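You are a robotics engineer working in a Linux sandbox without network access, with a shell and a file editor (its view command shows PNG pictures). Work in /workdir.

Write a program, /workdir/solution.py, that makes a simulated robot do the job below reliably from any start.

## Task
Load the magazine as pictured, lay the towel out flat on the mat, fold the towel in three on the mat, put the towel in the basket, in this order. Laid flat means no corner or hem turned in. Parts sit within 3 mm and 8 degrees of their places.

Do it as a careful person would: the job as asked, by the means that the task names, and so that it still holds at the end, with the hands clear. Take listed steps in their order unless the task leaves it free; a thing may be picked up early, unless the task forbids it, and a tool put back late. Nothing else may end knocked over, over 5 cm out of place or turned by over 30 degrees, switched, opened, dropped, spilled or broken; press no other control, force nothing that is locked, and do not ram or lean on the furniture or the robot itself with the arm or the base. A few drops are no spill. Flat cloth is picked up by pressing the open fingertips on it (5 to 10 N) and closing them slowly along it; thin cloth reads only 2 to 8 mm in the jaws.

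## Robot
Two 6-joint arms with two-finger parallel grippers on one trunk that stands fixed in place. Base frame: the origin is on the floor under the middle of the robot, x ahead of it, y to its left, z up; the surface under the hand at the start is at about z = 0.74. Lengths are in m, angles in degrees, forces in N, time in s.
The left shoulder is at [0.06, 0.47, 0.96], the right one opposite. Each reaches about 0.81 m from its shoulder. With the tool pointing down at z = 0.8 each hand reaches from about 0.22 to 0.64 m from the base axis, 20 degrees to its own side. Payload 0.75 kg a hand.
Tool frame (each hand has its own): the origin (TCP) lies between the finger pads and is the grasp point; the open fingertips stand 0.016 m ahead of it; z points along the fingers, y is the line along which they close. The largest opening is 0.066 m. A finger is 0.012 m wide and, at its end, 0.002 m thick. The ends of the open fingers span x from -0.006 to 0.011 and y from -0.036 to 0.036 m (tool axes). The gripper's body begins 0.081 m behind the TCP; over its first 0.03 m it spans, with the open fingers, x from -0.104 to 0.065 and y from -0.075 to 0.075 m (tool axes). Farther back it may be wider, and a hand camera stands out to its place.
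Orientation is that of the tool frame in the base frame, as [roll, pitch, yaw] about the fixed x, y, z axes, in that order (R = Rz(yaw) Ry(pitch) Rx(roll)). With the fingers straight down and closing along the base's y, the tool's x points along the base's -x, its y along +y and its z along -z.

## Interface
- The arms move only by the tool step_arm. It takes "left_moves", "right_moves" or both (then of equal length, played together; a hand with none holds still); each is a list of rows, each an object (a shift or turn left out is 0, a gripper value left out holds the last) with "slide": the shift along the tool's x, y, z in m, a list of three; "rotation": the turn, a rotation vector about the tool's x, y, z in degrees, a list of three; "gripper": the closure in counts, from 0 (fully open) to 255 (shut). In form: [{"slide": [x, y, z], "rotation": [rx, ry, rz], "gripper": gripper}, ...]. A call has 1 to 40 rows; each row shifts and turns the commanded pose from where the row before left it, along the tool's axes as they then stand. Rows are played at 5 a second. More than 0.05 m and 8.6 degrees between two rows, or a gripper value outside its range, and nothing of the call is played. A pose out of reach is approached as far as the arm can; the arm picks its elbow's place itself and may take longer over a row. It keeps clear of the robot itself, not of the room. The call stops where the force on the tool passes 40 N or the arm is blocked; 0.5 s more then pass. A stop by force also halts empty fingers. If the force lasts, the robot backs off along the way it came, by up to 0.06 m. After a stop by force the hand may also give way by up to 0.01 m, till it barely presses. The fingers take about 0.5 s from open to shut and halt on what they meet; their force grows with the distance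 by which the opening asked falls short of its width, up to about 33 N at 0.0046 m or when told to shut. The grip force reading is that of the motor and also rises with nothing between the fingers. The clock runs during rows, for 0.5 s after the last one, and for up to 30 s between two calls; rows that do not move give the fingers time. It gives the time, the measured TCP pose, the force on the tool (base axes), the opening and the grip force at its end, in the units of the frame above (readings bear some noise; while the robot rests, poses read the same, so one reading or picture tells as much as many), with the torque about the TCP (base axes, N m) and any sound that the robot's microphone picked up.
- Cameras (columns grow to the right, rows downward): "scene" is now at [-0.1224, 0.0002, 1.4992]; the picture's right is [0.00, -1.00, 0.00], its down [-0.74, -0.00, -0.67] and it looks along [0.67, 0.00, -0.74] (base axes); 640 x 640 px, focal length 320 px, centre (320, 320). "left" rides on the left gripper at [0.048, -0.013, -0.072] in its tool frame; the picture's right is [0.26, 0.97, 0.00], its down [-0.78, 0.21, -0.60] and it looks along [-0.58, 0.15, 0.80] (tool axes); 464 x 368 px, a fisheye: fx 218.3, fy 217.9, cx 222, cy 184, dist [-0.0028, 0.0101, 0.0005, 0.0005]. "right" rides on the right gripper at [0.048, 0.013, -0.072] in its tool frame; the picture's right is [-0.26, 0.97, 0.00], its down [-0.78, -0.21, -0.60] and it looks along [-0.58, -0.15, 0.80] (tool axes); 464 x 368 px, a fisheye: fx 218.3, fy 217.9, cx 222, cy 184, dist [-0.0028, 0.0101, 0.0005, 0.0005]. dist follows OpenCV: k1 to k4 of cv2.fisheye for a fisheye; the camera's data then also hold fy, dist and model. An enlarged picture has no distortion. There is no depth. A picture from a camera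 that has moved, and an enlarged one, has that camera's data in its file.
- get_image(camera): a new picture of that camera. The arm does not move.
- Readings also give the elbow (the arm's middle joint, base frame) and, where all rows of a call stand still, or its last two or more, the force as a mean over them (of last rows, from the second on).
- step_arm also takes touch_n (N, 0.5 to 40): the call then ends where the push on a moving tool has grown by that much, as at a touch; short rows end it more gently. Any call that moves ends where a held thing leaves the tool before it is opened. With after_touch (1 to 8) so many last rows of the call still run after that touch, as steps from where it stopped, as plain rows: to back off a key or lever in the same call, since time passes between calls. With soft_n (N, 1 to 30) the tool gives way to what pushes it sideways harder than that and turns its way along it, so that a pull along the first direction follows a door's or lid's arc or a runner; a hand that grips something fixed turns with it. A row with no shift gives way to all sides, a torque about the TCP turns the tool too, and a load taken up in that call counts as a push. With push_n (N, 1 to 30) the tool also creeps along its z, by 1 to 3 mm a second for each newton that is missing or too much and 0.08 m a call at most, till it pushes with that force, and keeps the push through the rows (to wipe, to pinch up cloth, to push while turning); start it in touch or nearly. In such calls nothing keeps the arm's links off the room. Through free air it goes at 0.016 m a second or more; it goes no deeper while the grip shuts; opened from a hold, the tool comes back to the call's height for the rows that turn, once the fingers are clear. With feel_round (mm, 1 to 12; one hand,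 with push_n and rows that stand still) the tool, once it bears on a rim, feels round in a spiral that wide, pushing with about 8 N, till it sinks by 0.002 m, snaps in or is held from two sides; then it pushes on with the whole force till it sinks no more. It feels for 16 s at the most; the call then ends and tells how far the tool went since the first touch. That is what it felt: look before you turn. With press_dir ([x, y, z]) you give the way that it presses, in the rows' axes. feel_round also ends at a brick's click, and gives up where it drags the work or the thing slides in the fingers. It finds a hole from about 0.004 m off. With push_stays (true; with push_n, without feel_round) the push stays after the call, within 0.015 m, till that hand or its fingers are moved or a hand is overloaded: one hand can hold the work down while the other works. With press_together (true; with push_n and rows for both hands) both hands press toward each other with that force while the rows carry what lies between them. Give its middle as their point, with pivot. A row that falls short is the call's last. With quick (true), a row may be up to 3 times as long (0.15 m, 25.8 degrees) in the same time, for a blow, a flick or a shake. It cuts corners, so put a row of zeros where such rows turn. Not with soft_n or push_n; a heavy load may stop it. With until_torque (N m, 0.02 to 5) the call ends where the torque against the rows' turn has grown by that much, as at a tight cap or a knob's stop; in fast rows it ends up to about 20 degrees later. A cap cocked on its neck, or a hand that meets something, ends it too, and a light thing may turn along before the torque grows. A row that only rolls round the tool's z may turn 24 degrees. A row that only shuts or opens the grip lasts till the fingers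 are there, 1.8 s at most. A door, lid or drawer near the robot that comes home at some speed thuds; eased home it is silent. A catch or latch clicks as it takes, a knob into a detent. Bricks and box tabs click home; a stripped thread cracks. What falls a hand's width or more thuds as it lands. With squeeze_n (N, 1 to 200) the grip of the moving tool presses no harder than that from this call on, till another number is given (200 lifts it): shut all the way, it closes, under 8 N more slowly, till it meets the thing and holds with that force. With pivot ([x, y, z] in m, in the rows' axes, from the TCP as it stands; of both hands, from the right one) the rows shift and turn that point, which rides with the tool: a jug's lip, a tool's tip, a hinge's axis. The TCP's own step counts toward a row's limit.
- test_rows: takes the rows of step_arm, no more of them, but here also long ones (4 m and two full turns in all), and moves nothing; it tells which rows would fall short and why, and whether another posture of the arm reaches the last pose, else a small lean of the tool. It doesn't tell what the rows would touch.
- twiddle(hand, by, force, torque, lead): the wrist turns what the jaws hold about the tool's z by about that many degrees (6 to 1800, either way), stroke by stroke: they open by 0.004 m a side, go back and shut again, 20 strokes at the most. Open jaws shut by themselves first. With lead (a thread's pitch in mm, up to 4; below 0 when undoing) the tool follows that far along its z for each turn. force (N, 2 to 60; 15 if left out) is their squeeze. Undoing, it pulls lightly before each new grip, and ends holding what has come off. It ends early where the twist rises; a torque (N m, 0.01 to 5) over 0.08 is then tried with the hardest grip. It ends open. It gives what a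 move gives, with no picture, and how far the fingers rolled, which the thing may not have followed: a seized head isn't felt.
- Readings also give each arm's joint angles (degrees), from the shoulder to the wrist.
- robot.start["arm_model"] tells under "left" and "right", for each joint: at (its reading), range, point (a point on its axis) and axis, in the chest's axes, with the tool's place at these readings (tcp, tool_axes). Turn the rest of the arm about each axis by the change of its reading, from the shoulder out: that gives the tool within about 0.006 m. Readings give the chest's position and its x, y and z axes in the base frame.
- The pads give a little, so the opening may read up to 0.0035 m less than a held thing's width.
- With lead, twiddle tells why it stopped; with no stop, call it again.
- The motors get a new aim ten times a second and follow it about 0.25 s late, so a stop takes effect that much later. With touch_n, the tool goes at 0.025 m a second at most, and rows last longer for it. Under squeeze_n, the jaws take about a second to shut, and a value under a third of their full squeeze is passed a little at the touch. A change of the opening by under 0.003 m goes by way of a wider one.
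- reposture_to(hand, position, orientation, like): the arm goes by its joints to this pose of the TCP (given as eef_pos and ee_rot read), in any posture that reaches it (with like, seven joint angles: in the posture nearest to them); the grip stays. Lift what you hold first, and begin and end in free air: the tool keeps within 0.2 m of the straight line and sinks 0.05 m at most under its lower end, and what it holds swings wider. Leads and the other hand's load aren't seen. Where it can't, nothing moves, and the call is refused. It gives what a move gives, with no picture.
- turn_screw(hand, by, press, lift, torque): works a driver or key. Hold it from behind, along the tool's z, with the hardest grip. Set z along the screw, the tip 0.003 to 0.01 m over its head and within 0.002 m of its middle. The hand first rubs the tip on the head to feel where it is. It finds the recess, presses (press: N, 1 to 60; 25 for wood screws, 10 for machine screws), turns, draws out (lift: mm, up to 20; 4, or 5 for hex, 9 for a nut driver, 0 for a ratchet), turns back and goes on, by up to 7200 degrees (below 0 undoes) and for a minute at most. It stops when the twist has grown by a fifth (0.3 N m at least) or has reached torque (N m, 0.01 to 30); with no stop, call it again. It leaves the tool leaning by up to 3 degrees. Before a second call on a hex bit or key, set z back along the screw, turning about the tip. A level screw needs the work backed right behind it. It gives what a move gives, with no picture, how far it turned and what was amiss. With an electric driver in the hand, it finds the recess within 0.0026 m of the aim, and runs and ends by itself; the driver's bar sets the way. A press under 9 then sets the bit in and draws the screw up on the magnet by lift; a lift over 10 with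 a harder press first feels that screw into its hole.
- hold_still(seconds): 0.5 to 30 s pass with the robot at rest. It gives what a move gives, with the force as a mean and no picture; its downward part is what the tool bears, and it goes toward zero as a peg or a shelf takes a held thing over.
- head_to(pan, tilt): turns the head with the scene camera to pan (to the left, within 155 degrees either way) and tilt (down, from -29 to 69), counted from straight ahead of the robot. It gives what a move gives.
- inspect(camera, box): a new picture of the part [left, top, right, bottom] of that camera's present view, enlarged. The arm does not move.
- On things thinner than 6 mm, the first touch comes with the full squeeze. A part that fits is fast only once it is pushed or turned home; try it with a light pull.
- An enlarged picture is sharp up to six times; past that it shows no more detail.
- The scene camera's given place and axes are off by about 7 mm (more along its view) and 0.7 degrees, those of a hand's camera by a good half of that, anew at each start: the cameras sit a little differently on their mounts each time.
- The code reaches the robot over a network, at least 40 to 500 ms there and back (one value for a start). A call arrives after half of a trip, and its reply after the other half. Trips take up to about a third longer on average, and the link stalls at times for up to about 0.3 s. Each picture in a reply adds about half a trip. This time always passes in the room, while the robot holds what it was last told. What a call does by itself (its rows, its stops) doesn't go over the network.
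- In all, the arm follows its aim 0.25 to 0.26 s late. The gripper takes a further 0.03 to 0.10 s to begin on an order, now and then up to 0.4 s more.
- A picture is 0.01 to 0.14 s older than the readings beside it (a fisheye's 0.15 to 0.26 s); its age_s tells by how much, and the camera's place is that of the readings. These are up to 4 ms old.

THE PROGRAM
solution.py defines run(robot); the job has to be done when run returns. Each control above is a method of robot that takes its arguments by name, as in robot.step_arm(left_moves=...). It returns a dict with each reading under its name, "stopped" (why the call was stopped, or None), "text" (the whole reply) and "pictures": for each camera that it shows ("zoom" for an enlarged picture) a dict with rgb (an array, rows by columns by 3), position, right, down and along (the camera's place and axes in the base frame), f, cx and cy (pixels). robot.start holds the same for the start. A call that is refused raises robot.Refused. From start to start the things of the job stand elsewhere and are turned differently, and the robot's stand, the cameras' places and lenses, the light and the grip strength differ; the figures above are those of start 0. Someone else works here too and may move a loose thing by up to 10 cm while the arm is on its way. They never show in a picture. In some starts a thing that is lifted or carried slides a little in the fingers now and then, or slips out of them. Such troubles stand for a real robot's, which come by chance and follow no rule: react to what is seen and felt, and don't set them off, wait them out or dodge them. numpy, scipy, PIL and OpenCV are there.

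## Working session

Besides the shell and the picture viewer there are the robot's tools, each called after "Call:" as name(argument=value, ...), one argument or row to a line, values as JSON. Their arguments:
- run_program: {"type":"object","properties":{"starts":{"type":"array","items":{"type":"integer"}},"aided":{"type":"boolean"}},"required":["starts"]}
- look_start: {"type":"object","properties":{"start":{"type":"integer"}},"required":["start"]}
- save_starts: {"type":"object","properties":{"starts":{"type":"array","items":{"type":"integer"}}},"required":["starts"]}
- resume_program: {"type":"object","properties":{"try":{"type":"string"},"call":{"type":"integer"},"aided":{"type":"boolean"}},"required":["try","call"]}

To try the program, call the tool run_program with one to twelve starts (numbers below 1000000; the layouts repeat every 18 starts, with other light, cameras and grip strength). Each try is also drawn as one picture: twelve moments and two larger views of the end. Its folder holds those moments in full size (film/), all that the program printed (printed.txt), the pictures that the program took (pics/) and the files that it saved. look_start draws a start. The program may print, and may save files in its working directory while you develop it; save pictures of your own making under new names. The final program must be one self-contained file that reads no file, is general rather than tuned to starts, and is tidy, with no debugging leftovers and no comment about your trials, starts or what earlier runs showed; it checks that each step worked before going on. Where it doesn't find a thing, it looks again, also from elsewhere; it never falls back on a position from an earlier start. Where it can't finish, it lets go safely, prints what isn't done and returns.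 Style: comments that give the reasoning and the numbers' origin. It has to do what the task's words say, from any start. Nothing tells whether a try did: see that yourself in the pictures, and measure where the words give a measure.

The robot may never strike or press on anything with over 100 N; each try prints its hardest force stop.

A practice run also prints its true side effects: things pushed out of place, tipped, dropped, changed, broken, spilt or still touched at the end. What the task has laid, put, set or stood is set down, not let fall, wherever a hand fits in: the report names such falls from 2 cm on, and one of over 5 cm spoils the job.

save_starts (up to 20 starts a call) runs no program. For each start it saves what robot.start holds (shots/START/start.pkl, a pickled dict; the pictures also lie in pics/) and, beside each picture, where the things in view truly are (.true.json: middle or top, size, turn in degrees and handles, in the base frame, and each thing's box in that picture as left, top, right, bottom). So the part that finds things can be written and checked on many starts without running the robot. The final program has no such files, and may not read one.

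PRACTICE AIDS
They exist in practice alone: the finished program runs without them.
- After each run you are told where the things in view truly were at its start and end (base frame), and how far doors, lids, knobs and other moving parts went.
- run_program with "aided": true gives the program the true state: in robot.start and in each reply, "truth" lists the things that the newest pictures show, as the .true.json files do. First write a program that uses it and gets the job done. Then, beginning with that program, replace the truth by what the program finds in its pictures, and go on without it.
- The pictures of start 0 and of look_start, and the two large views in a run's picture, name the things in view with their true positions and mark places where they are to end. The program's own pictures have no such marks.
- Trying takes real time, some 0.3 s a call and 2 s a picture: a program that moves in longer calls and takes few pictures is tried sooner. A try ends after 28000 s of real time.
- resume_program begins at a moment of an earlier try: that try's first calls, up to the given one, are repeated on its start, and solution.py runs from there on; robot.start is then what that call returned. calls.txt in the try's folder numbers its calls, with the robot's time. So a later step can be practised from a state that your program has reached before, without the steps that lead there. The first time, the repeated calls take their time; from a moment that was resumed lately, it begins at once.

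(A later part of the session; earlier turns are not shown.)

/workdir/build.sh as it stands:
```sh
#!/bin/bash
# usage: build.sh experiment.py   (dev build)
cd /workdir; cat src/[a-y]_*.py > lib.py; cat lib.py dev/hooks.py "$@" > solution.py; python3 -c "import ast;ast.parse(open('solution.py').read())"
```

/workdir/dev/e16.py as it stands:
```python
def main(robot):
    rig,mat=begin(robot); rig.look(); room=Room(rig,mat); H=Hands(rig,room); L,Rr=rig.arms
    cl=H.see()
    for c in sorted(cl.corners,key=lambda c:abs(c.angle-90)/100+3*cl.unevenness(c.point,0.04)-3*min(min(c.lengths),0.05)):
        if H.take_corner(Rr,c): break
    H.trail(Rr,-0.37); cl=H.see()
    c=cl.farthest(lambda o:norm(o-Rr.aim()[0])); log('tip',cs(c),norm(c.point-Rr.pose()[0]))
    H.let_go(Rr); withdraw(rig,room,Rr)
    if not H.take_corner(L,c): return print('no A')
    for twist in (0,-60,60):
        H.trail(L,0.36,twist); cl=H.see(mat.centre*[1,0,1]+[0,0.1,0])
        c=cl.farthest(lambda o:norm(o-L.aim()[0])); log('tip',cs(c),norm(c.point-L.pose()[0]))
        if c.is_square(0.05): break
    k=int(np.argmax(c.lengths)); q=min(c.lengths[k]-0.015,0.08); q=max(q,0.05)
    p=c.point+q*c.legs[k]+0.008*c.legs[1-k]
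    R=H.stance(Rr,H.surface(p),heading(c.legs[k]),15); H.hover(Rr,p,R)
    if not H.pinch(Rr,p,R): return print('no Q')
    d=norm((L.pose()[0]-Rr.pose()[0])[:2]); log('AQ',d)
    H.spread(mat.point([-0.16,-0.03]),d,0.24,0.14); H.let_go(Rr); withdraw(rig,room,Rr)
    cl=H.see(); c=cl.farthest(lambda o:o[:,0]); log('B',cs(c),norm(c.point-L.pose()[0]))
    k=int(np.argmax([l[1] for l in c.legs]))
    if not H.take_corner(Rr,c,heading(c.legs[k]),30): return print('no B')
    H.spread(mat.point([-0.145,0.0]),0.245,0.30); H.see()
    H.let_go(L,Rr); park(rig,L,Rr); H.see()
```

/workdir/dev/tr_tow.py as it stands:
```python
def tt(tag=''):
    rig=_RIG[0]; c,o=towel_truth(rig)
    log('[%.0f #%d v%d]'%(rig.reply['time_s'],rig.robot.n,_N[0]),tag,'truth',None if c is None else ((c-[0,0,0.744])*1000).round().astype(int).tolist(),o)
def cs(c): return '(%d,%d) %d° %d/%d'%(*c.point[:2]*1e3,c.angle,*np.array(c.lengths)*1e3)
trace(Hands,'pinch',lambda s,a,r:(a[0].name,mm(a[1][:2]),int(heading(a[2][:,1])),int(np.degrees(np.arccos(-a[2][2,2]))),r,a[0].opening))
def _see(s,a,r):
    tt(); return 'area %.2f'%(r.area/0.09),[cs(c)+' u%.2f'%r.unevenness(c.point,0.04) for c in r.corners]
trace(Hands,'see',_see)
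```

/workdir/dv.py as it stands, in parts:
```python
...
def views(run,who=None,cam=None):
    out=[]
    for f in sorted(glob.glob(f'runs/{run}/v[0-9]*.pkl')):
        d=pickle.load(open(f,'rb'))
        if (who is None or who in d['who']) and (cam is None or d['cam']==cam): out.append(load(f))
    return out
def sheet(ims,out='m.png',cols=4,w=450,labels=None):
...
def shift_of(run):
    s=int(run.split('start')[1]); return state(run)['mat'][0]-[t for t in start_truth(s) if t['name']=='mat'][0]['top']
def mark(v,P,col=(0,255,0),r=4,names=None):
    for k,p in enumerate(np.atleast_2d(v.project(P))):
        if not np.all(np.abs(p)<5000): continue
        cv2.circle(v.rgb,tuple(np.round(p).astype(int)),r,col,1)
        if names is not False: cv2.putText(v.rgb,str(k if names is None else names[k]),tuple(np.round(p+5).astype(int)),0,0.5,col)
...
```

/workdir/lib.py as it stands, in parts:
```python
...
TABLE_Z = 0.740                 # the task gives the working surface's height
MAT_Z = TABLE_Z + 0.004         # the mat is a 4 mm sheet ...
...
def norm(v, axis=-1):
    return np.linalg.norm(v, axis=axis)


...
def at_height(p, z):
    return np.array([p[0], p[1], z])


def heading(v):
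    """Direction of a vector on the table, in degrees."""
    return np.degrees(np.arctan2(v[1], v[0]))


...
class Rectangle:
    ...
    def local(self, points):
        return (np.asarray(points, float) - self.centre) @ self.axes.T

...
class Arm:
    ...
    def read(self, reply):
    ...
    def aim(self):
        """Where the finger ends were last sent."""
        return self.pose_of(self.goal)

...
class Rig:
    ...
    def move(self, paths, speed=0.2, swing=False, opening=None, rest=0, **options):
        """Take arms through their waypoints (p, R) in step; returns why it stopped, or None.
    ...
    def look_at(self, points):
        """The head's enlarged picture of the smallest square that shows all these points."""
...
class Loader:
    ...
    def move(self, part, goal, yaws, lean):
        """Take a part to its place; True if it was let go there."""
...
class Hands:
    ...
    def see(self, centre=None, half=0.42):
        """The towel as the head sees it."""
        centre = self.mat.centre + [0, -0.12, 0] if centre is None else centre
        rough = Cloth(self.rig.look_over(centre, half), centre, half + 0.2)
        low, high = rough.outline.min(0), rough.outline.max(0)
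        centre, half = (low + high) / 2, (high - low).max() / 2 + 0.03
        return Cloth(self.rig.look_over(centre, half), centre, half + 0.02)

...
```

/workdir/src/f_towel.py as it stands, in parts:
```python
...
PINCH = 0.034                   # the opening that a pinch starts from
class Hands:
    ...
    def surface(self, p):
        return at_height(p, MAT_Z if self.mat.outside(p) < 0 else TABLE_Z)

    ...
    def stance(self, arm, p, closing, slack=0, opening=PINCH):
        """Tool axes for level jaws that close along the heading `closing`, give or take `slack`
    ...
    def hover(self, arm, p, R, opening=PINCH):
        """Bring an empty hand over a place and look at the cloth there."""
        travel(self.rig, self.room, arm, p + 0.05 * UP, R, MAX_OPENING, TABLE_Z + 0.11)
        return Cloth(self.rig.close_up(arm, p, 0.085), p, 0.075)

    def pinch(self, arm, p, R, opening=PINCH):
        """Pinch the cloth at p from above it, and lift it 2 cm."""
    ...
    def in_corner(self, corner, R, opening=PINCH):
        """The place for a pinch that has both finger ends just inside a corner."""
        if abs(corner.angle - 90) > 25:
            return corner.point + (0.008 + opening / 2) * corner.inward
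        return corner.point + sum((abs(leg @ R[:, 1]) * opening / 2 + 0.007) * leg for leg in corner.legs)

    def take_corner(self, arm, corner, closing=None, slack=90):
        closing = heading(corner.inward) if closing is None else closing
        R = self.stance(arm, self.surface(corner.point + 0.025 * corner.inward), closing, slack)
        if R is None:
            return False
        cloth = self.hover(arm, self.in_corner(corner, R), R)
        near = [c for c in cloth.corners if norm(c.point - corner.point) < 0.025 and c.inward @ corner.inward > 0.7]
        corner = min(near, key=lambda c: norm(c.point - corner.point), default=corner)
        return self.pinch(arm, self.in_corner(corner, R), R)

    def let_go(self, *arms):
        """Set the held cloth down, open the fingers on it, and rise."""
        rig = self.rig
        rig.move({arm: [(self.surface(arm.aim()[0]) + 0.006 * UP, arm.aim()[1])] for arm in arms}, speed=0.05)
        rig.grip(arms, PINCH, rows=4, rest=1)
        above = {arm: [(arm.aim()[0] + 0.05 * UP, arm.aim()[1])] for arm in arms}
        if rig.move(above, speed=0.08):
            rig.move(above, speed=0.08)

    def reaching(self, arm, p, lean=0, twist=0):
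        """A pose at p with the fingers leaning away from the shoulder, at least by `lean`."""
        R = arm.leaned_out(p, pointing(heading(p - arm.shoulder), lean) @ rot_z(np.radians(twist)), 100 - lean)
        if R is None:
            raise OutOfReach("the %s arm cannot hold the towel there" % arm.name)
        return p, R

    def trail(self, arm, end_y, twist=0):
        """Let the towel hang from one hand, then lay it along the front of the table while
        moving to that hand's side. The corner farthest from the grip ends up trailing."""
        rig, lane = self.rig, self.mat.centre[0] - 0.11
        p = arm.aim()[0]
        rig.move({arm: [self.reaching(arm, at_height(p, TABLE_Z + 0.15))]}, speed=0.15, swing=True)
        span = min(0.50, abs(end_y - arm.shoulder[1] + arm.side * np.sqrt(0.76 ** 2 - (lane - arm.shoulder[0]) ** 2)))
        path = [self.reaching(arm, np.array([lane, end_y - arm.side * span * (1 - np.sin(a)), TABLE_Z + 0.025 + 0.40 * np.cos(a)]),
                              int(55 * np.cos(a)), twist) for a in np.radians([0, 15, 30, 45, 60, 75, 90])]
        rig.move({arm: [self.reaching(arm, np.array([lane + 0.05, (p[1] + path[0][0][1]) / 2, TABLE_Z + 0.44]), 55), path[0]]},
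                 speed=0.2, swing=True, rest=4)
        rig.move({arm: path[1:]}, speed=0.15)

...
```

```bash
cd /workdir; cat > sh.py <<'E'
import sys
from dv import *
# usage: sh.py RUN starts [cols] [w] [who,...]: last scene picture of every see() etc.
run=sys.argv[1]; starts=sys.argv[2].split(','); cols=int(sys.argv[3]); w=int(sys.argv[4]); whos=sys.argv[5].split(',') if len(sys.argv)>5 else ['see']
first=int(sys.argv[6]) if len(sys.argv)>6 else 0
ims=[]
for s in starts:
    r=f'{run}_start{s}'; V=[v for v in views(r) if any(x in v.who for x in whos)]; out=[]
    for i,v in enumerate(V):
        if 'see' in v.who and i+1<len(V) and 'see' in V[i+1].who and V[i+1].t==v.t: continue
        t=[t for t in (v.truth or []) if t['name']=='towel']
        if t: mark(v,np.array(t[0]['own_corners'])+shift_of(r),r=5)
        out.append(v)
    out=out[first:]
    ims+=out+[np.zeros((10,10,3),np.uint8)]*(-len(out)%cols)
sheet(ims,cols=cols,w=w)
E
for s in 0 2 5 8 11 12; do echo == $s; grep -E "pinch|tip|stopped|short" runs/016_start$s/log.txt | cut -c1-170; done; python3 sh.py 016 0,2,5,8,11,12 6 330 see,hover
```

```text
== 0
[126 #59 v26] pinch ('right', array([ 377.5, -264.4]), 131, 0, True, 0.0022)
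tip (489,-131) 89° 48/68 0.25056916399933427
== 2
[94 #60 v27] pinch ('right', array([ 358.2, -659. ]), 102, 0, False, 0.0)
[109 #69 v28] pinch ('right', array([ 362.8, -471.9]), 80, 0, True, 0.0019)
tip (365,-182) 168° 4/55 0.18987420479191852
== 5
[101 #59 v26] pinch ('right', array([ 383.9, -591.7]), 111, 0, True, 0.0021)
tip (298,-86) 87° 114/62 0.2842912851756794
[147 #77 v29] pinch ('left', array([ 282.4, -108.6]), 46, 15, False, 0.0)
== 8
[118 #59 v26] pinch ('right', array([ 317.3, -403.7]), 87, 0, True, 0.0022)
tip (360,-101) 83° 63/40 0.273584727400943
[167 #77 v29] pinch ('left', array([ 346.7, -125.9]), 50, 27, True, 0.0022)
tip (286,140) 94° 80/62 0.22513495412478757
== 11
[93 #59 v26] pinch ('right', array([ 404.3, -476. ]), 71, 0, True, 0.0022)
tip (283,-105) 55° 4/51 0.26790936953484407
[138 #77 v29] pinch ('left', array([ 280.9, -130.1]), 46, 15, True, 0.0026)
tip (263,173) 97° 40/49 0.19868865055162646
tip (322,143) 97° 47/49 0.21616051696891575
tip (245,215) 64° 16/27 0.16415580016574033
== 12
[100 #59 v26] pinch ('right', array([ 416., -307.]), 125, 0, True, 0.0024)
tip (416,-153) 86° 92/77 0.2203917068575779
```

View /workdir/m.png

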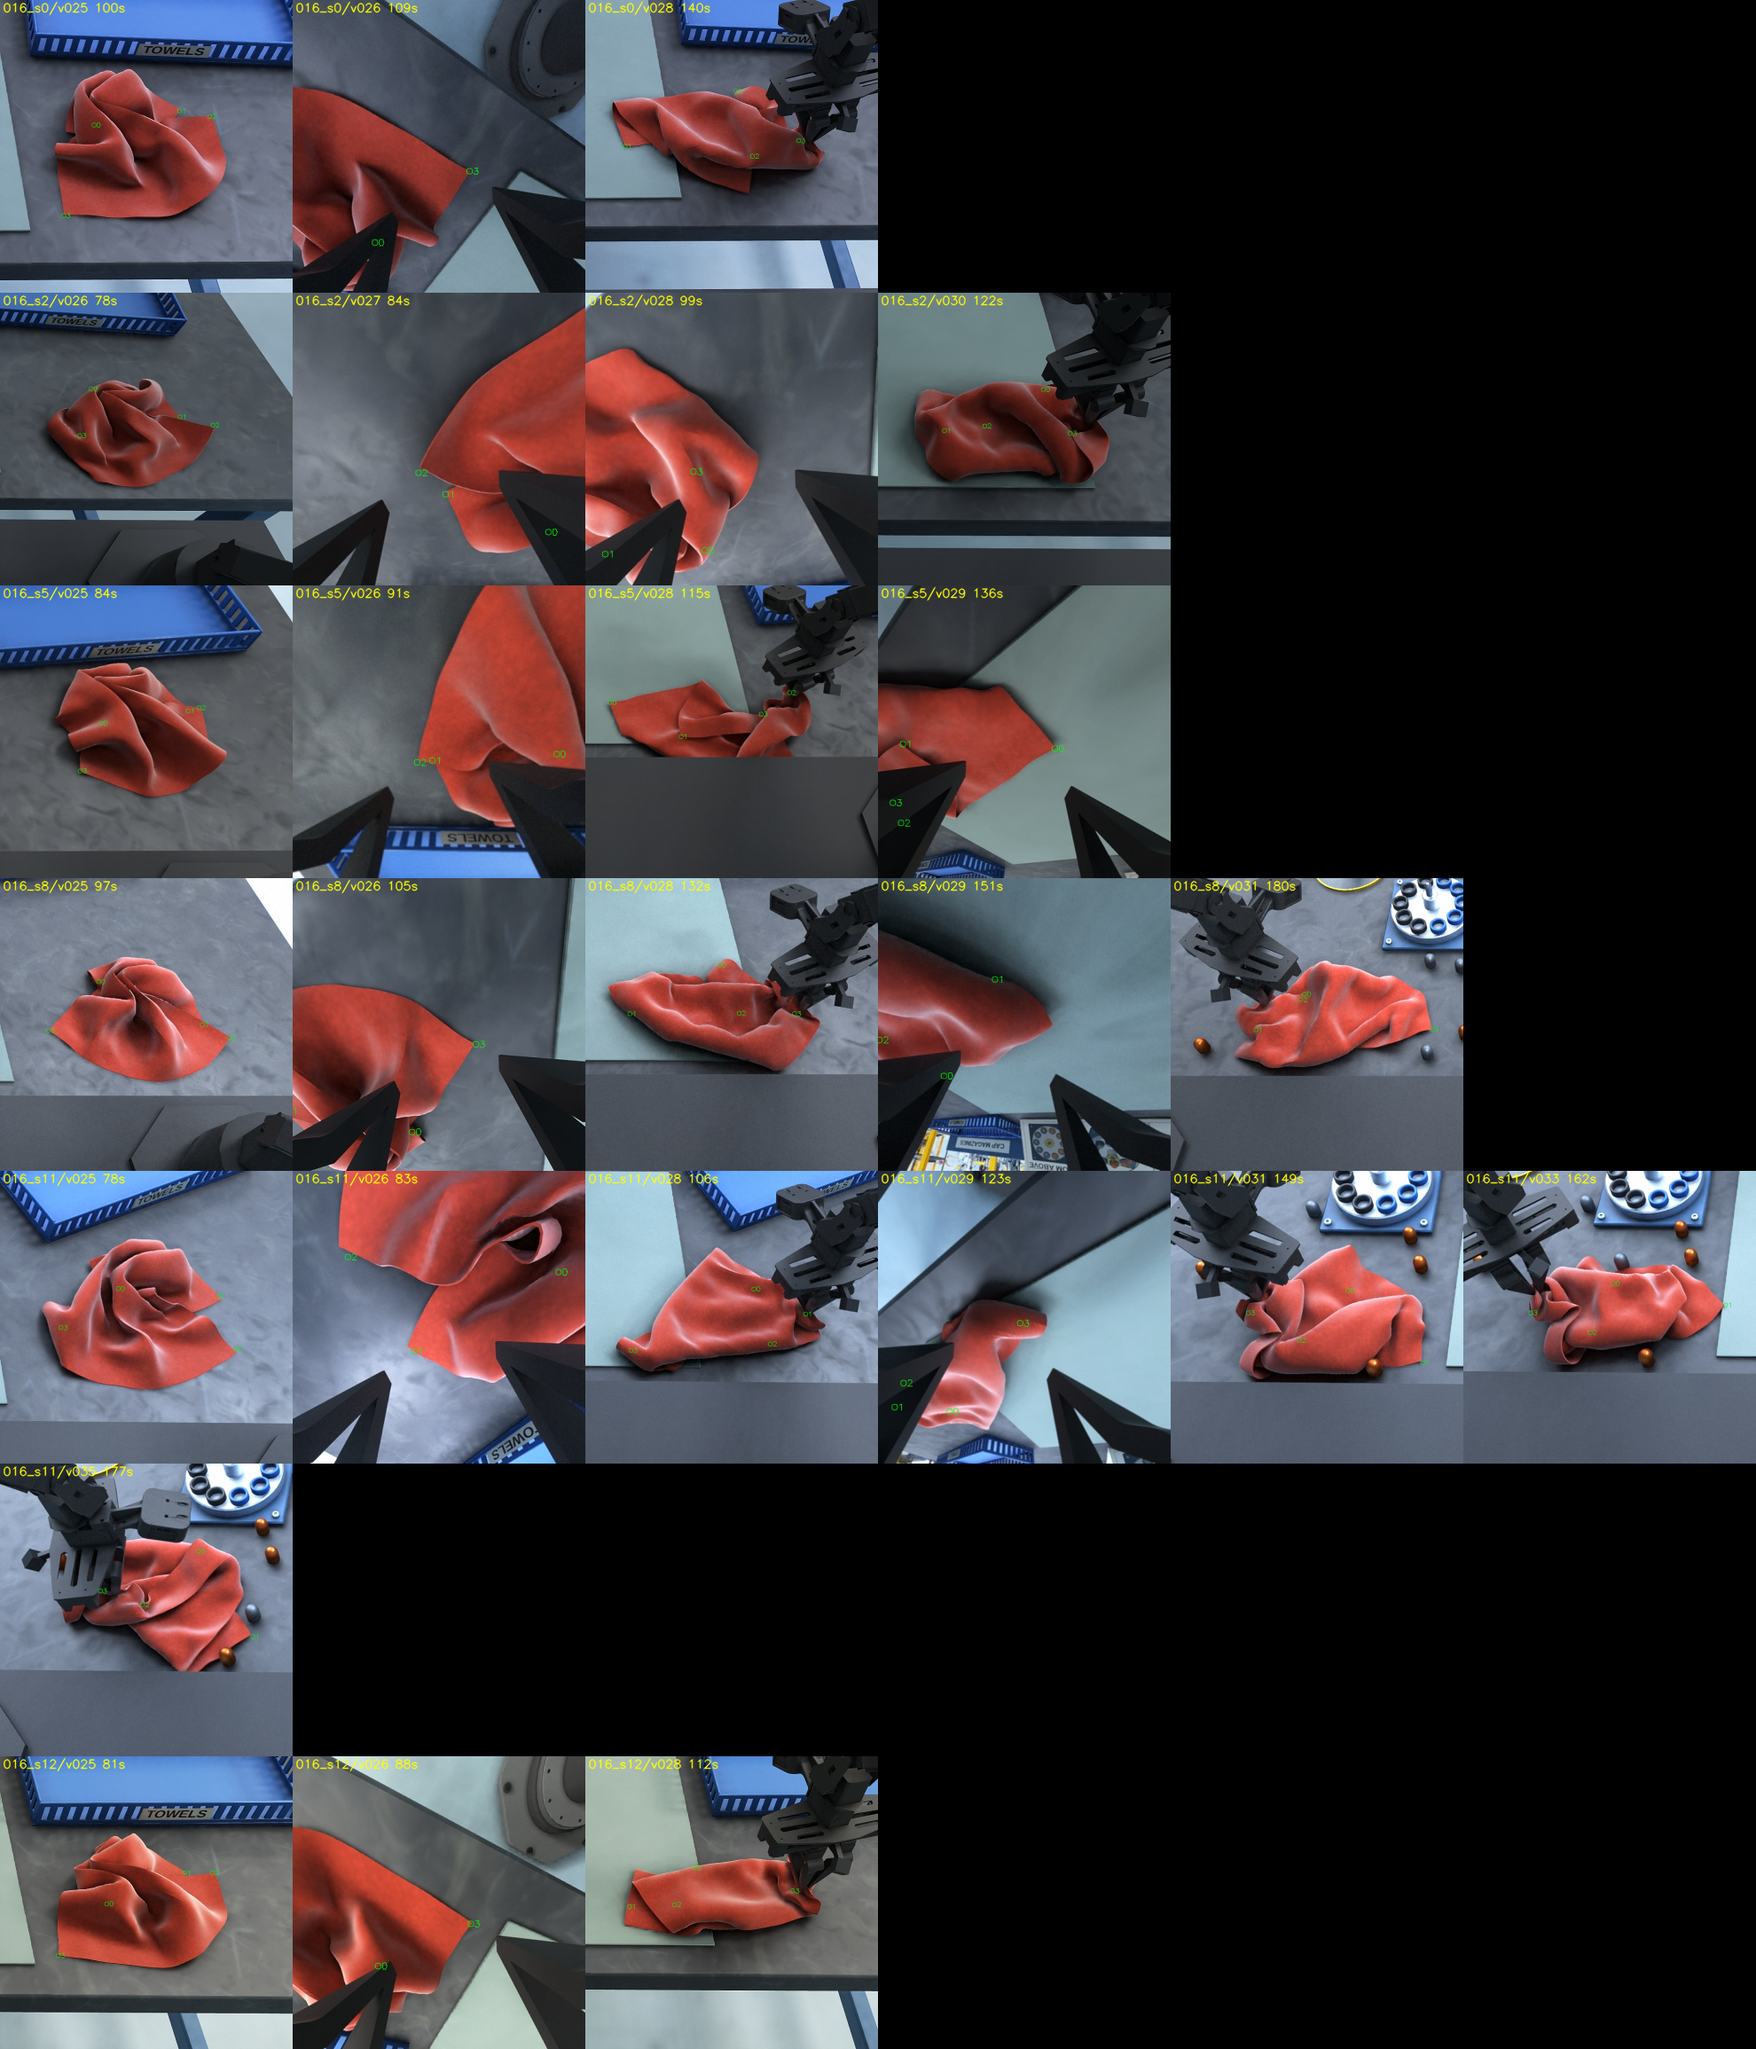

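```bash
cd /workdir; python3 - <<'E'
f='src/f_towel.py'; s=open(f).read()
a=s.index('    def take_corner('); b=s.index('    def let_go(')
s=s[:a]+'''    def take_corner(self, arm, corner, closing=None, slack=90):
        """Pinch a corner, as the hand's own camera sees it. Each new attempt takes more cloth."""
        closing = heading(corner.inward) if closing is None else closing
        for opening in (PINCH, 0.046, 0.058):
            R = self.stance(arm, self.surface(corner.point + 0.025 * corner.inward), closing, slack, opening)
            if R is None:
                return False
            cloth = self.hover(arm, self.in_corner(corner, R, opening), R)
            near = [c for c in cloth.corners if norm(c.point - corner.point) < 0.03 and c.inward @ corner.inward > 0.7]
            corner = min(near, key=lambda c: norm(c.point - corner.point), default=corner)
            if self.pinch(arm, self.in_corner(corner, R, opening), R, opening):
                return True
        return False

'''+s[b:]
a=s.index('    def trail('); 
s=s[:a]+'''    def trail(self, arm, lane, end_y, twist=0):
        """Let the towel hang from one hand, then lay it along the front of the table while
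        moving to that hand's side. The corner farthest from the grip ends up trailing."""
        rig = self.rig
        p = arm.aim()[0]
        rig.move({arm: [self.reaching(arm, at_height(p, TABLE_Z + 0.15))]}, speed=0.15, swing=True)
        span = min(0.50, abs(end_y - arm.shoulder[1] + arm.side * np.sqrt(0.76 ** 2 - (lane - arm.shoulder[0]) ** 2)))
        # The hand must go sideways faster than it sinks, or the cloth piles up under it.
        path = [self.reaching(arm, np.array([lane, end_y - arm.side * span * left, TABLE_Z + 0.02 + 0.39 * max(left - 0.08, 0) / 0.92]),
                              int(55 * left), twist) for left in (1, 0.75, 0.5, 0.25, 0.08, 0)]
        rig.move({arm: [self.reaching(arm, np.array([lane + 0.03, (p[1] + path[0][0][1]) / 2, TABLE_Z + 0.44]), 55), path[0]]},
                 speed=0.2, swing=True, rest=4)
        rig.move({arm: path[1:]}, speed=0.15)

    def spread(self, middle, width, drop, far=0.20):
        """With the towel in both hands, `width` apart: let it hang, then lay it towards the
        robot so that the hands end on either side of `middle`."""
        rig, (ahead, across) = self.rig, self.mat.axes
        span = far - self.mat.local(middle)[0]

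        def poses(forward, height, lean):
            return {arm: self.reaching(arm, at_height(middle + forward * ahead + arm.side * width / 2 * across, MAT_Z + height), lean)
                    for arm in rig.arms}

        def through(stages, **options):
            rig.move({arm: [stage[arm] for stage in stages] for arm in rig.arms}, **options)

        through([{arm: self.reaching(arm, at_height(arm.aim()[0], TABLE_Z + 0.12)) for arm in rig.arms}], speed=0.12)
        through([poses(0.08, drop + 0.10, 30)], speed=0.15, rest=3)
        rig.look_at([middle + [0.08, 0.25, drop + 0.15], middle + [0.08, -0.25, 0]])
        while True:
            try:
                stages = [poses(span * left, 0.015 + drop * max(left - 0.08, 0) / 0.92, 0) for left in (1, 0.75, 0.5, 0.25, 0.08, 0)]
                break
            except OutOfReach:
                span -= 0.01
        through(stages[:1], speed=0.15, rest=4)
        through(stages[1:], speed=0.12)
'''
open(f,'w').write(s)
f='dev/e16.py'; s=open(f).read()
s=s.replace("H.trail(Rr,-0.37)","H.trail(Rr,max(mat.centre[0]-0.12,0.35),-0.38)").replace("H.trail(L,0.36,twist)","H.trail(L,mat.centre[0]-0.11,0.34,twist)")
s=s.replace("""    R=H.stance(Rr,H.surface(p),heading(c.legs[k]),15); H.hover(Rr,p,R)
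    if not H.pinch(Rr,p,R): return print('no Q')""","""    R=H.stance(Rr,H.surface(p),heading(c.legs[k]),45)
    if R is None: return print('Q far')
    p=p+abs(R[:,1]@c.legs[1-k])*0.02*c.legs[1-k]; H.hover(Rr,p,R)
    if not (H.pinch(Rr,p,R) or H.pinch(Rr,p+0.005*c.legs[1-k],R,0.05)): return print('no Q')""")
open(f,'w').write(s)
f='dev/tr_tow.py'; s=open(f).read()
s=s.replace("r,a[0].opening))","a[3:],r,a[0].opening))")
open(f,'w').write(s)
E
./build.sh dev/tr_tow.py dev/e16.py
```

```text
(no output)
```

Call:
run_program(
  starts=[0,2,5,8,12,11],
  aided=true,
)

```text
start 0: the program ran to its end; ended at 242 s after 105 calls; force stops 0; side effects: mg tip4 on the floor; mg towel is still touched; picture: runs/017_start0/film.png
truly, at the start (base frame, m): plain weld tip middle [0.448, 0.213, 0.751], turned 18.0 degrees; plain weld tip middle [0.493, 0.367, 0.751], turned -99.0 degrees; plain weld tip middle [0.407, 0.33, 0.751], turned 72.0 degrees; plain weld tip middle [0.455, 0.5, 0.751], turned 86.0 degrees; plain weld tip middle [0.417, 0.292, 0.751], turned 19.0 degrees; coated weld tip middle [0.507, 0.185, 0.751], turned -117.0 degrees; coated weld tip middle [0.344, 0.35, 0.751], turned -109.0 degrees; coated weld tip middle [0.396, 0.485, 0.751], turned -16.0 degrees; coated weld tip middle [0.432, 0.372, 0.751], turned 55.0 degrees; coated weld tip middle [0.478, 0.319, 0.751], turned 169.0 degrees; magazine cover middle [0.62, 0.415, 0.75], turned 9.0 degrees; towel middle [0.464, -0.33, 0.759], its own corners [[0.489, -0.303, 0.741], [0.511, -0.411, 0.741], [0.496, -0.441, 0.748], [0.361, -0.245, 0.741]], 35% lying open; mat top [0.52, -0.025, 0.744], turned -90.0 degrees; basket top [0.672, -0.422, 0.744], turned -93.0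 degrees
truly, at the end (base frame, m): plain weld tip middle [0.449, 0.215, 0.751], turned 10.0 degrees; plain weld tip middle [0.493, 0.367, 0.751], turned -99.0 degrees; plain weld tip middle [0.408, 0.349, 0.751], turned 64.0 degrees; plain weld tip middle [0.455, 0.5, 0.751], turned 86.0 degrees; plain weld tip middle [0.326, -0.079, 0.008], turned -62.0 degrees; coated weld tip middle [0.507, 0.185, 0.751], turned -117.0 degrees; coated weld tip middle [0.344, 0.35, 0.751], turned -109.0 degrees; coated weld tip middle [0.396, 0.485, 0.751], turned -16.0 degrees; coated weld tip middle [0.432, 0.372, 0.751], turned 55.0 degrees; coated weld tip middle [0.478, 0.319, 0.751], turned 169.0 degrees; magazine cover middle [0.62, 0.415, 0.75], turned 9.0 degrees; towel middle [0.4, 0.179, 0.753], its own corners [[0.466, 0.138, 0.75], [0.434, 0.338, 0.756], [0.446, 0.152, 0.745], [0.369, -0.001, 0.745]], 48% lying open; mat top [0.52, -0.025, 0.744], turned -90.0 degrees; basket top [0.672, -0.422, 0.744], turned -93.0 degrees
no Q
wall 540

start 2: the program ran to its end; ended at 302 s after 161 calls; force stops 0; side effects: none; picture: runs/017_start2/film.png
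truly, at the start (base frame, m): plain weld tip middle [0.353, 0.07, 0.751], turned 127.0 degrees; plain weld tip middle [0.391, 0.183, 0.751], turned -98.0 degrees; plain weld tip middle [0.344, 0.342, 0.751], turned -110.0 degrees; plain weld tip middle [0.34, 0.113, 0.751], turned 18.0 degrees; plain weld tip middle [0.462, 0.268, 0.751], turned 86.0 degrees; coated weld tip middle [0.299, 0.155, 0.751], turned 98.0 degrees; coated weld tip middle [0.442, 0.042, 0.751], turned -164.0 degrees; coated weld tip middle [0.31, 0.06, 0.751], turned -6.0 degrees; coated weld tip middle [0.344, 0.159, 0.751], turned 90.0 degrees; coated weld tip middle [0.615, 0.192, 0.751], turned 85.0 degrees; magazine cover middle [0.57, 0.309, 0.75], turned 13.0 degrees; towel middle [0.374, -0.55, 0.758], its own corners [[0.44, -0.538, 0.741], [0.385, -0.653, 0.742], [0.353, -0.672, 0.768], [0.353, -0.489, 0.741]], 34% lying open; mat top [0.47, -0.175, 0.744], turned -90.0 degrees; basket top [0.651, -0.55, 0.744], turned -95.0 degrees
truly, at the end (base frame, m): plain weld tip middle [0.38, 0.117, 0.748], turned 32.0 degrees; plain weld tip middle [0.403, 0.213, 0.748], turned 156.0 degrees; plain weld tip middle [0.344, 0.343, 0.751], turned -110.0 degrees; plain weld tip middle [0.339, 0.115, 0.751], turned 18.0 degrees; plain weld tip middle [0.455, 0.276, 0.751], turned 40.0 degrees; coated weld tip middle [0.299, 0.155, 0.751], turned 98.0 degrees; coated weld tip middle [0.44, 0.049, 0.751], turned 175.0 degrees; coated weld tip middle [0.309, 0.061, 0.751], turned -5.0 degrees; coated weld tip middle [0.344, 0.158, 0.751], turned 91.0 degrees; magazine cover middle [0.57, 0.309, 0.75], turned 13.0 degrees; towel middle [0.415, -0.154, 0.75], its own corners [[0.39, -0.031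, 0.746], [0.438, 0.0, 0.754], [0.59, -0.241, 0.756], [0.312, -0.306, 0.75]], 66% lying open; mat top [0.47, -0.175, 0.744], turned -90.0 degrees; basket top [0.651, -0.55, 0.744], turned -95.0 degrees
wall 797

start 5: the program ran to its end; ended at 301 s after 142 calls; force stops 0; side effects: none; picture: runs/017_start5/film.png
truly, at the start (base frame, m): plain weld tip middle [0.389, 0.132, 0.751], turned -145.0 degrees; plain weld tip middle [0.304, 0.164, 0.751], turned 139.0 degrees; plain weld tip middle [0.282, 0.103, 0.751], turned 98.0 degrees; plain weld tip middle [0.272, 0.254, 0.751], turned -67.0 degrees; plain weld tip middle [0.345, 0.191, 0.751], turned 173.0 degrees; coated weld tip middle [0.348, 0.143, 0.751], turned -19.0 degrees; coated weld tip middle [0.336, 0.352, 0.751], turned 48.0 degrees; coated weld tip middle [0.281, 0.217, 0.751], turned 81.0 degrees; coated weld tip middle [0.283, 0.3, 0.751], turned -116.0 degrees; coated weld tip middle [0.33, 0.309, 0.751], turned 51.0 degrees; magazine cover middle [0.489, 0.378, 0.75], turned -173.0 degrees; towel middle [0.385, -0.507, 0.76], its own corners [[0.385, -0.482, 0.741], [0.403, -0.596, 0.741], [0.406, -0.61, 0.743], [0.316, -0.433, 0.745]], 29% lying open; mat top [0.42, -0.125, 0.744], turned -90.0 degrees; basket top [0.564, -0.529, 0.744], turned -85.0 degrees
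truly, at the end (base frame, m): plain weld tip middle [0.389, 0.132, 0.751], turned -144.0 degrees; plain weld tip middle [0.306, 0.166, 0.751], turned 138.0 degrees; plain weld tip middle [0.28, 0.129, 0.748], turned -17.0 degrees; plain weld tip middle [0.272, 0.254, 0.751], turned -67.0 degrees; plain weld tip middle [0.346, 0.193, 0.751], turned 171.0 degrees; coated weld tip middle [0.404, 0.164, 0.748], turned -2.0 degrees; coated weld tip middle [0.338, 0.357, 0.751], turned 50.0 degrees; coated weld tip middle [0.281, 0.217, 0.751], turned 81.0 degrees; coated weld tip middle [0.283, 0.3, 0.751], turned -116.0 degrees; coated weld tip middle [0.337, 0.341, 0.751], turned 17.0 degrees; magazine cover middle [0.489, 0.378, 0.75], turned -173.0 degrees; towel middle [0.458, -0.015, 0.751], its own corners [[0.282, 0.024, 0.76], [0.533, -0.018, 0.747], [0.491, -0.032, 0.745], [0.543, -0.012, 0.766]], 32% lying open; mat top [0.42, -0.125, 0.744], turned -90.0 degrees; basket top [0.564, -0.529, 0.744], turned -85.0 degrees
wall 776

start 8: the program ran to its end; ended at 333 s after 140 calls; force stops 0; side effects: none; picture: runs/017_start8/film.png
truly, at the start (base frame, m): plain weld tip middle [0.367, 0.072, 0.751], turned 4.0 degrees; plain weld tip middle [0.26, 0.442, 0.751], turned 58.0 degrees; plain weld tip middle [0.288, 0.188, 0.751], turned 12.0 degrees; plain weld tip middle [0.293, 0.254, 0.751], turned 110.0 degrees; plain weld tip middle [0.279, 0.098, 0.751], turned 110.0 degrees; coated weld tip middle [0.268, 0.358, 0.751], turned 131.0 degrees; coated weld tip middle [0.434, 0.419, 0.751], turned 133.0 degrees; coated weld tip middle [0.396, 0.156, 0.751], turned -138.0 degrees; coated weld tip middle [0.388, 0.112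, 0.751], turned -144.0 degrees; coated weld tip middle [0.25, 0.145, 0.751], turned -117.0 degrees; magazine cover middle [0.601, 0.309, 0.75], turned -152.0 degrees; towel middle [0.351, -0.501, 0.759], its own corners [[0.407, -0.472, 0.741], [0.331, -0.597, 0.741], [0.306, -0.621, 0.747], [0.32, -0.372, 0.743]], 35% lying open; mat top [0.42, -0.125, 0.744], turned -90.0 degrees; basket top [0.715, -0.447, 0.744], turned -82.0 degrees
truly, at the end (base frame, m): plain weld tip middle [0.367, 0.074, 0.751], turned 4.0 degrees; plain weld tip middle [0.26, 0.442, 0.751], turned 58.0 degrees; plain weld tip middle [0.295, 0.21, 0.751], turned -28.0 degrees; plain weld tip middle [0.295, 0.283, 0.748], turned -175.0 degrees; plain weld tip middle [0.295, 0.064, 0.748], turned -80.0 degrees; coated weld tip middle [0.268, 0.358, 0.751], turned 131.0 degrees; coated weld tip middle [0.434, 0.419, 0.751], turned 133.0 degrees; coated weld tip middle [0.396, 0.156, 0.751], turned -138.0 degrees; coated weld tip middle [0.388, 0.112, 0.751], turned -144.0 degrees; coated weld tip middle [0.25, 0.145, 0.751], turned -117.0 degrees; magazine cover middle [0.601, 0.309, 0.75], turned -152.0 degrees; towel middle [0.358, -0.11, 0.748], its own corners [[0.451, 0.035, 0.746], [0.289, -0.03, 0.771], [0.301, -0.254, 0.748], [0.528, -0.213, 0.749]], 76% lying open; mat top [0.42, -0.125, 0.744], turned -90.0 degrees; basket top [0.715, -0.447, 0.744], turned -82.0 degrees
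wall 745

start 12: the program ran to its end; ended at 289 s after 140 calls; force stops 0; side effects: none; picture: runs/017_start12/film.png
truly, at the start (base frame, m): plain weld tip middle [0.592, 0.374, 0.751], turned -171.0 degrees; plain weld tip middle [0.618, 0.328, 0.751], turned 44.0 degrees; plain weld tip middle [0.461, 0.468, 0.751], turned 170.0 degrees; plain weld tip middle [0.562, 0.465, 0.751], turned 171.0 degrees; plain weld tip middle [0.515, 0.436, 0.751], turned 6.0 degrees; coated weld tip middle [0.436, 0.27, 0.751], turned 121.0 degrees; coated weld tip middle [0.478, 0.231, 0.751], turned -17.0 degrees; coated weld tip middle [0.412, 0.15, 0.751], turned -105.0 degrees; coated weld tip middle [0.428, 0.228, 0.751], turned -52.0 degrees; coated weld tip middle [0.45, 0.352, 0.751], turned -47.0 degrees; magazine cover middle [0.699, 0.447, 0.75], turned -59.0 degrees; towel middle [0.484, -0.377, 0.758], its own corners [[0.477, -0.354, 0.741], [0.525, -0.459, 0.741], [0.521, -0.489, 0.747], [0.403, -0.283, 0.741]], 32% lying open; mat top [0.57, -0.075, 0.744], turned -90.0 degrees; basket top [0.686, -0.462, 0.744], turned -89.0 degrees
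truly, at the end (base frame, m): plain weld tip middle [0.592, 0.374, 0.751], turned -171.0 degrees; plain weld tip middle [0.618, 0.328, 0.751], turned 44.0 degrees; plain weld tip middle [0.461, 0.468, 0.751], turned 170.0 degrees; plain weld tip middle [0.562, 0.465, 0.751], turned 171.0 degrees; plain weld tip middle [0.515, 0.436, 0.751], turned 6.0 degrees; coated weld tip middle [0.436, 0.27, 0.751], turned 121.0 degrees; coated weld tip middle [0.484, 0.25, 0.748], turned -2.0 degrees; coated weld tip middle [0.414, 0.149, 0.751], turned -106.0 degrees; coated weld tip middle [0.428, 0.228, 0.751], turned -52.0 degrees; coated weld tip middle [0.449, 0.353, 0.751], turned -47.0 degrees; magazine cover middle [0.699, 0.447, 0.75], turned -59.0 degrees; towel middle [0.505, -0.09, 0.749], its own corners [[0.435, -0.215, 0.761], [0.424, 0.039, 0.768], [0.58, -0.005, 0.751], [0.651, -0.218, 0.745]], 71% lying open; mat top [0.57, -0.075, 0.744], turned -90.0 degrees; basket top [0.686, -0.462, 0.744], turned -89.0 degrees
wall 672

start 11: the program ran to its end; ended at 216 s after 121 calls; force stops 0; side effects: mg towel is still touched; picture: runs/017_start11/film.png
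truly, at the start (base frame, m): plain weld tip middle [0.37, 0.199, 0.751], turned -57.0 degrees; plain weld tip middle [0.412, 0.217, 0.751], turned 79.0 degrees; plain weld tip middle [0.235, 0.23, 0.751], turned 74.0 degrees; plain weld tip middle [0.359, 0.452, 0.751], turned -42.0 degrees; plain weld tip middle [0.58, 0.264, 0.751], turned 52.0 degrees; coated weld tip middle [0.451, 0.344, 0.751], turned -42.0 degrees; coated weld tip middle [0.362, 0.283, 0.751], turned -54.0 degrees; coated weld tip middle [0.337, 0.566, 0.751], turned -60.0 degrees; coated weld tip middle [0.29, 0.21, 0.751], turned -107.0 degrees; coated weld tip middle [0.393, 0.41, 0.751], turned -45.0 degrees; magazine cover middle [0.558, 0.476, 0.75], turned -10.0 degrees; towel middle [0.375, -0.376, 0.757], its own corners [[0.398, -0.369, 0.741], [0.386, -0.491, 0.741], [0.31, -0.486, 0.741], [0.34, -0.285, 0.741]], 37% lying open; mat top [0.42, -0.025, 0.744], turned -90.0 degrees; basket top [0.617, -0.42, 0.744], turned -66.0 degrees; basket middle [0.617, -0.42, 0.76], turned -66.0 degrees
truly, at the end (base frame, m): plain weld tip middle [0.37, 0.196, 0.751], turned -56.0 degrees; plain weld tip middle [0.412, 0.217, 0.751], turned 79.0 degrees; plain weld tip middle [0.234, 0.23, 0.751], turned 74.0 degrees; plain weld tip middle [0.359, 0.452, 0.751], turned -42.0 degrees; plain weld tip middle [0.58, 0.264, 0.751], turned 52.0 degrees; coated weld tip middle [0.362, 0.283, 0.751], turned -54.0 degrees; coated weld tip middle [0.337, 0.566, 0.751], turned -60.0 degrees; coated weld tip middle [0.251, 0.237, 0.748], turned -4.0 degrees; magazine cover middle [0.558, 0.476, 0.75], turned -10.0 degrees; towel middle [0.409, 0.076, 0.756], its own corners [[0.45, 0.081,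 0.75], [0.411, 0.063, 0.745], [0.49, 0.039, 0.763], [0.266, 0.108, 0.76]], 35% lying open; mat top [0.42, -0.025, 0.744], turned -90.0 degrees; basket top [0.617, -0.42, 0.744], turned -66.0 degrees
no B
wall 539
```

```bash
cd /workdir; for s in 0 2 5 8 11 12; do echo == $s; grep -E "pinch|^tip|^AQ|^B|stopped|short" runs/017_start$s/log.txt | sed 's/array//g; s/\[[0-9]* #/[/' | cut -c1-130; done; python3 sh.py 017 8,12,2 8 250 see,spread 1
```

```text
== 0
[59 v26] pinch ('right', ([ 377.5, -264.4]), 131, 0, (0.034,), True, 0.0022)
tip (432,-35) 80° 91/76 0.34499551147157953
[77 v29] pinch ('left', ([419. , -62.1]), 46, 19, (0.034,), True, 0.0022)
tip (342,13) 106° 48/110 0.332306800679167
tip (364,21) 124° 55/70 0.32024726874595094
tip (349,-3) 97° 71/90 0.3468912505202762
[100 v36] pinch ('right', ([391.1,  60. ]), 173, 15, (), False, 0.0)
  [239] {'stopped': 'stopped in row 12 (right hand): the held thing left the tool; the commanded pose is now the measured one'}
[105 v36] pinch ('right', ([387.5,  63.5]), 173, 15, (0.05,), False, 0.0204)
== 2
[59 v26] pinch ('right', ([ 358.6, -659.3]), 102, 0, (0.034,), False, 0.0)
[68 v27] pinch ('right', ([ 346.8, -658.9]), 102, 0, (0.046,), True, 0.0024)
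tip (281,-33) 78° 124/35 0.35517438155596753
  [150] {'stopped': 'stopped in row 3 (left hand): the held thing left the tool; the commanded pose is now the measured one'}
[87 v30] pinch ('left', ([284.3, -64.9]), 97, 0, (0.034,), False, 0.0)
[96 v31] pinch ('left', ([288.6, -62. ]), 97, 0, (0.046,), False, 0.0)
[105 v32] pinch ('left', ([288.9, -63.1]), 97, 0, (0.058,), True, 0.0016)
tip (318,29) 23° 42/30 0.31369832374982
tip (354,42) 109° 30/34 0.2960485337934652
tip (339,31) 35° 41/45 0.30847061335968773
[128 v39] pinch ('right', ([402.6,  57.2]), 176, 15, (), True, 0.0022)
AQ 0.28836220056768186
B (509,-270) 95° 105/55 0.2730363958452199
[148 v43] pinch ('right', ([ 491.4, -253.5]), 117, 0, (0.034,), True, 0.0016)
== 5
[59 v26] pinch ('right', ([ 385.4, -584.1]), 112, 0, (0.034,), False, 0.0)
[68 v27] pinch ('right', ([ 391.3, -584.6]), 112, 0, (0.046,), True, 0.0034)
tip (388,-33) 88° 71/116 0.34666169228134797
[86 v30] pinch ('left', ([378.5, -58.1]), 55, 15, (0.034,), True, 0.0018)
tip (232,-14) 43° 115/35 0.360564774326269
tip (261,-8) 93° 30/176 0.34892151287743045
tip (295,-34) 88° 39/91 0.3729714261712482
  [228] {'stopped': 'stopped in row 13 (right hand): the held thing left the tool; the commanded pose is now the measured one'}
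[109 v37] pinch ('right', ([340.7,  27.3]), -132, 0, (), True, 0.0101)
AQ 0.31383597193979224
B (530,-51) 88° 47/35 0.2864255833710715
  [271] {'stopped': 'stopped in row 14 (right hand): the held thing left the tool; the commanded pose is now the measured one'}
[129 v41] pinch ('right', ([492.4, -33.6]), 152, 11, (0.034,), True, 0.0062)
== 8
[59 v26] pinch ('right', ([ 320. , -404.3]), 87, 0, (0.034,), True, 0.0022)
tip (289,-22) 92° 115/94 0.3609256574939692
[77 v29] pinch ('left', ([292.7, -51.5]), 99, 0, (0.034,), True, 0.0022)
tip (271,-11) 128° 49/49 0.35293141070484774
tip (325,-4) 84° 41/47 0.3435681565474713
tip (256,-5) 94° 59/115 0.34940108783390367
[100 v36] pinch ('right', ([317.3,  46.1]), -146, 0, (), True, 0.0019)
AQ 0.2954237518724404
B (481,-123) 88° 170/45 0.24656346470241552
  [281] {'stopped': 'stopped in row 10 (right hand): the held thing left the tool; the commanded pose is now the measured one'}
[120 v40] pinch ('right', ([ 454.9, -113.7]), 150, 0, (0.034,), False, 0.0207)
[127 v41] pinch ('right', ([ 451.4, -110.1]), 150, 0, (0.046,), True, 0.0026)
  [324] {'right hand out of reach, approached as far as the arm can': "row 1 (row 1: the arm can't take that pose from this postur
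== 11
[59 v26] pinch ('right', ([ 403.8, -474.6]), 71, 0, (0.034,), True, 0.0022)
tip (234,-69) 69° 127/39 0.3301713818350375
  [122] {'left hand out of reach, approached as far as the arm can': "row 3 (row 3: the arm would meet the robot's body; short by 
  [123] {'left hand out of reach, approached as far as the arm can': "row 1 (row 1: the arm would meet the robot's body; short by 
  [124] {'left hand out of reach, approached as far as the arm can': "row 1 (row 1: the arm would meet the robot's body; short by 
[77 v29] pinch ('left', ([233.8, -86.2]), 129, 0, (0.034,), False, 0.0339)
[86 v30] pinch ('left', ([235.9, -91. ]), 99, 7, (0.046,), True, 0.0032)
tip (235,30) 64° 96/77 0.32104777487890296
tip (255,9) 88° 42/120 0.33401258803398254
tip (331,-4) 89° 123/97 0.34217799760080436
  [192] {'stopped': 'stopped in row 14 (right hand): the held thing left the tool; the commanded pose is now the measured one'}
[109 v37] pinch ('right', ([276.1,  53.7]), 139, 0, (), True, 0.0074)
AQ 0.29214648373650076
B (564,136) 55° 60/49 0.2921876121692846
== 12
[59 v26] pinch ('right', ([ 414.5, -306.5]), 124, 0, (0.034,), True, 0.0022)
tip (453,-32) 82° 40/28 0.34700092490001977
[77 v29] pinch ('left', ([441.5, -60.4]), 37, 24, (0.034,), True, 0.009)
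tip (588,0) 102° 58/33 0.3651132951473735
tip (611,15) 104° 78/30 0.35963263074356566
tip (468,-2) 116° 44/43 0.3429415885620886
[100 v36] pinch ('right', ([426.6,  16.1]), 154, 7, (), True, 0.0016)
AQ 0.3257706607294201
B (614,-95) 82° 46/152 0.25633071118417805
  [243] {'stopped': 'stopped in row 11 (right hand): the held thing left the tool; the commanded pose is now the measured one'}
[120 v40] pinch ('right', ([591.9, -84.2]), 138, 24, (0.034,), False, 0.0176)
[127 v41] pinch ('right', ([585.7, -76.3]), 138, 24, (0.046,), True, 0.0022)
```

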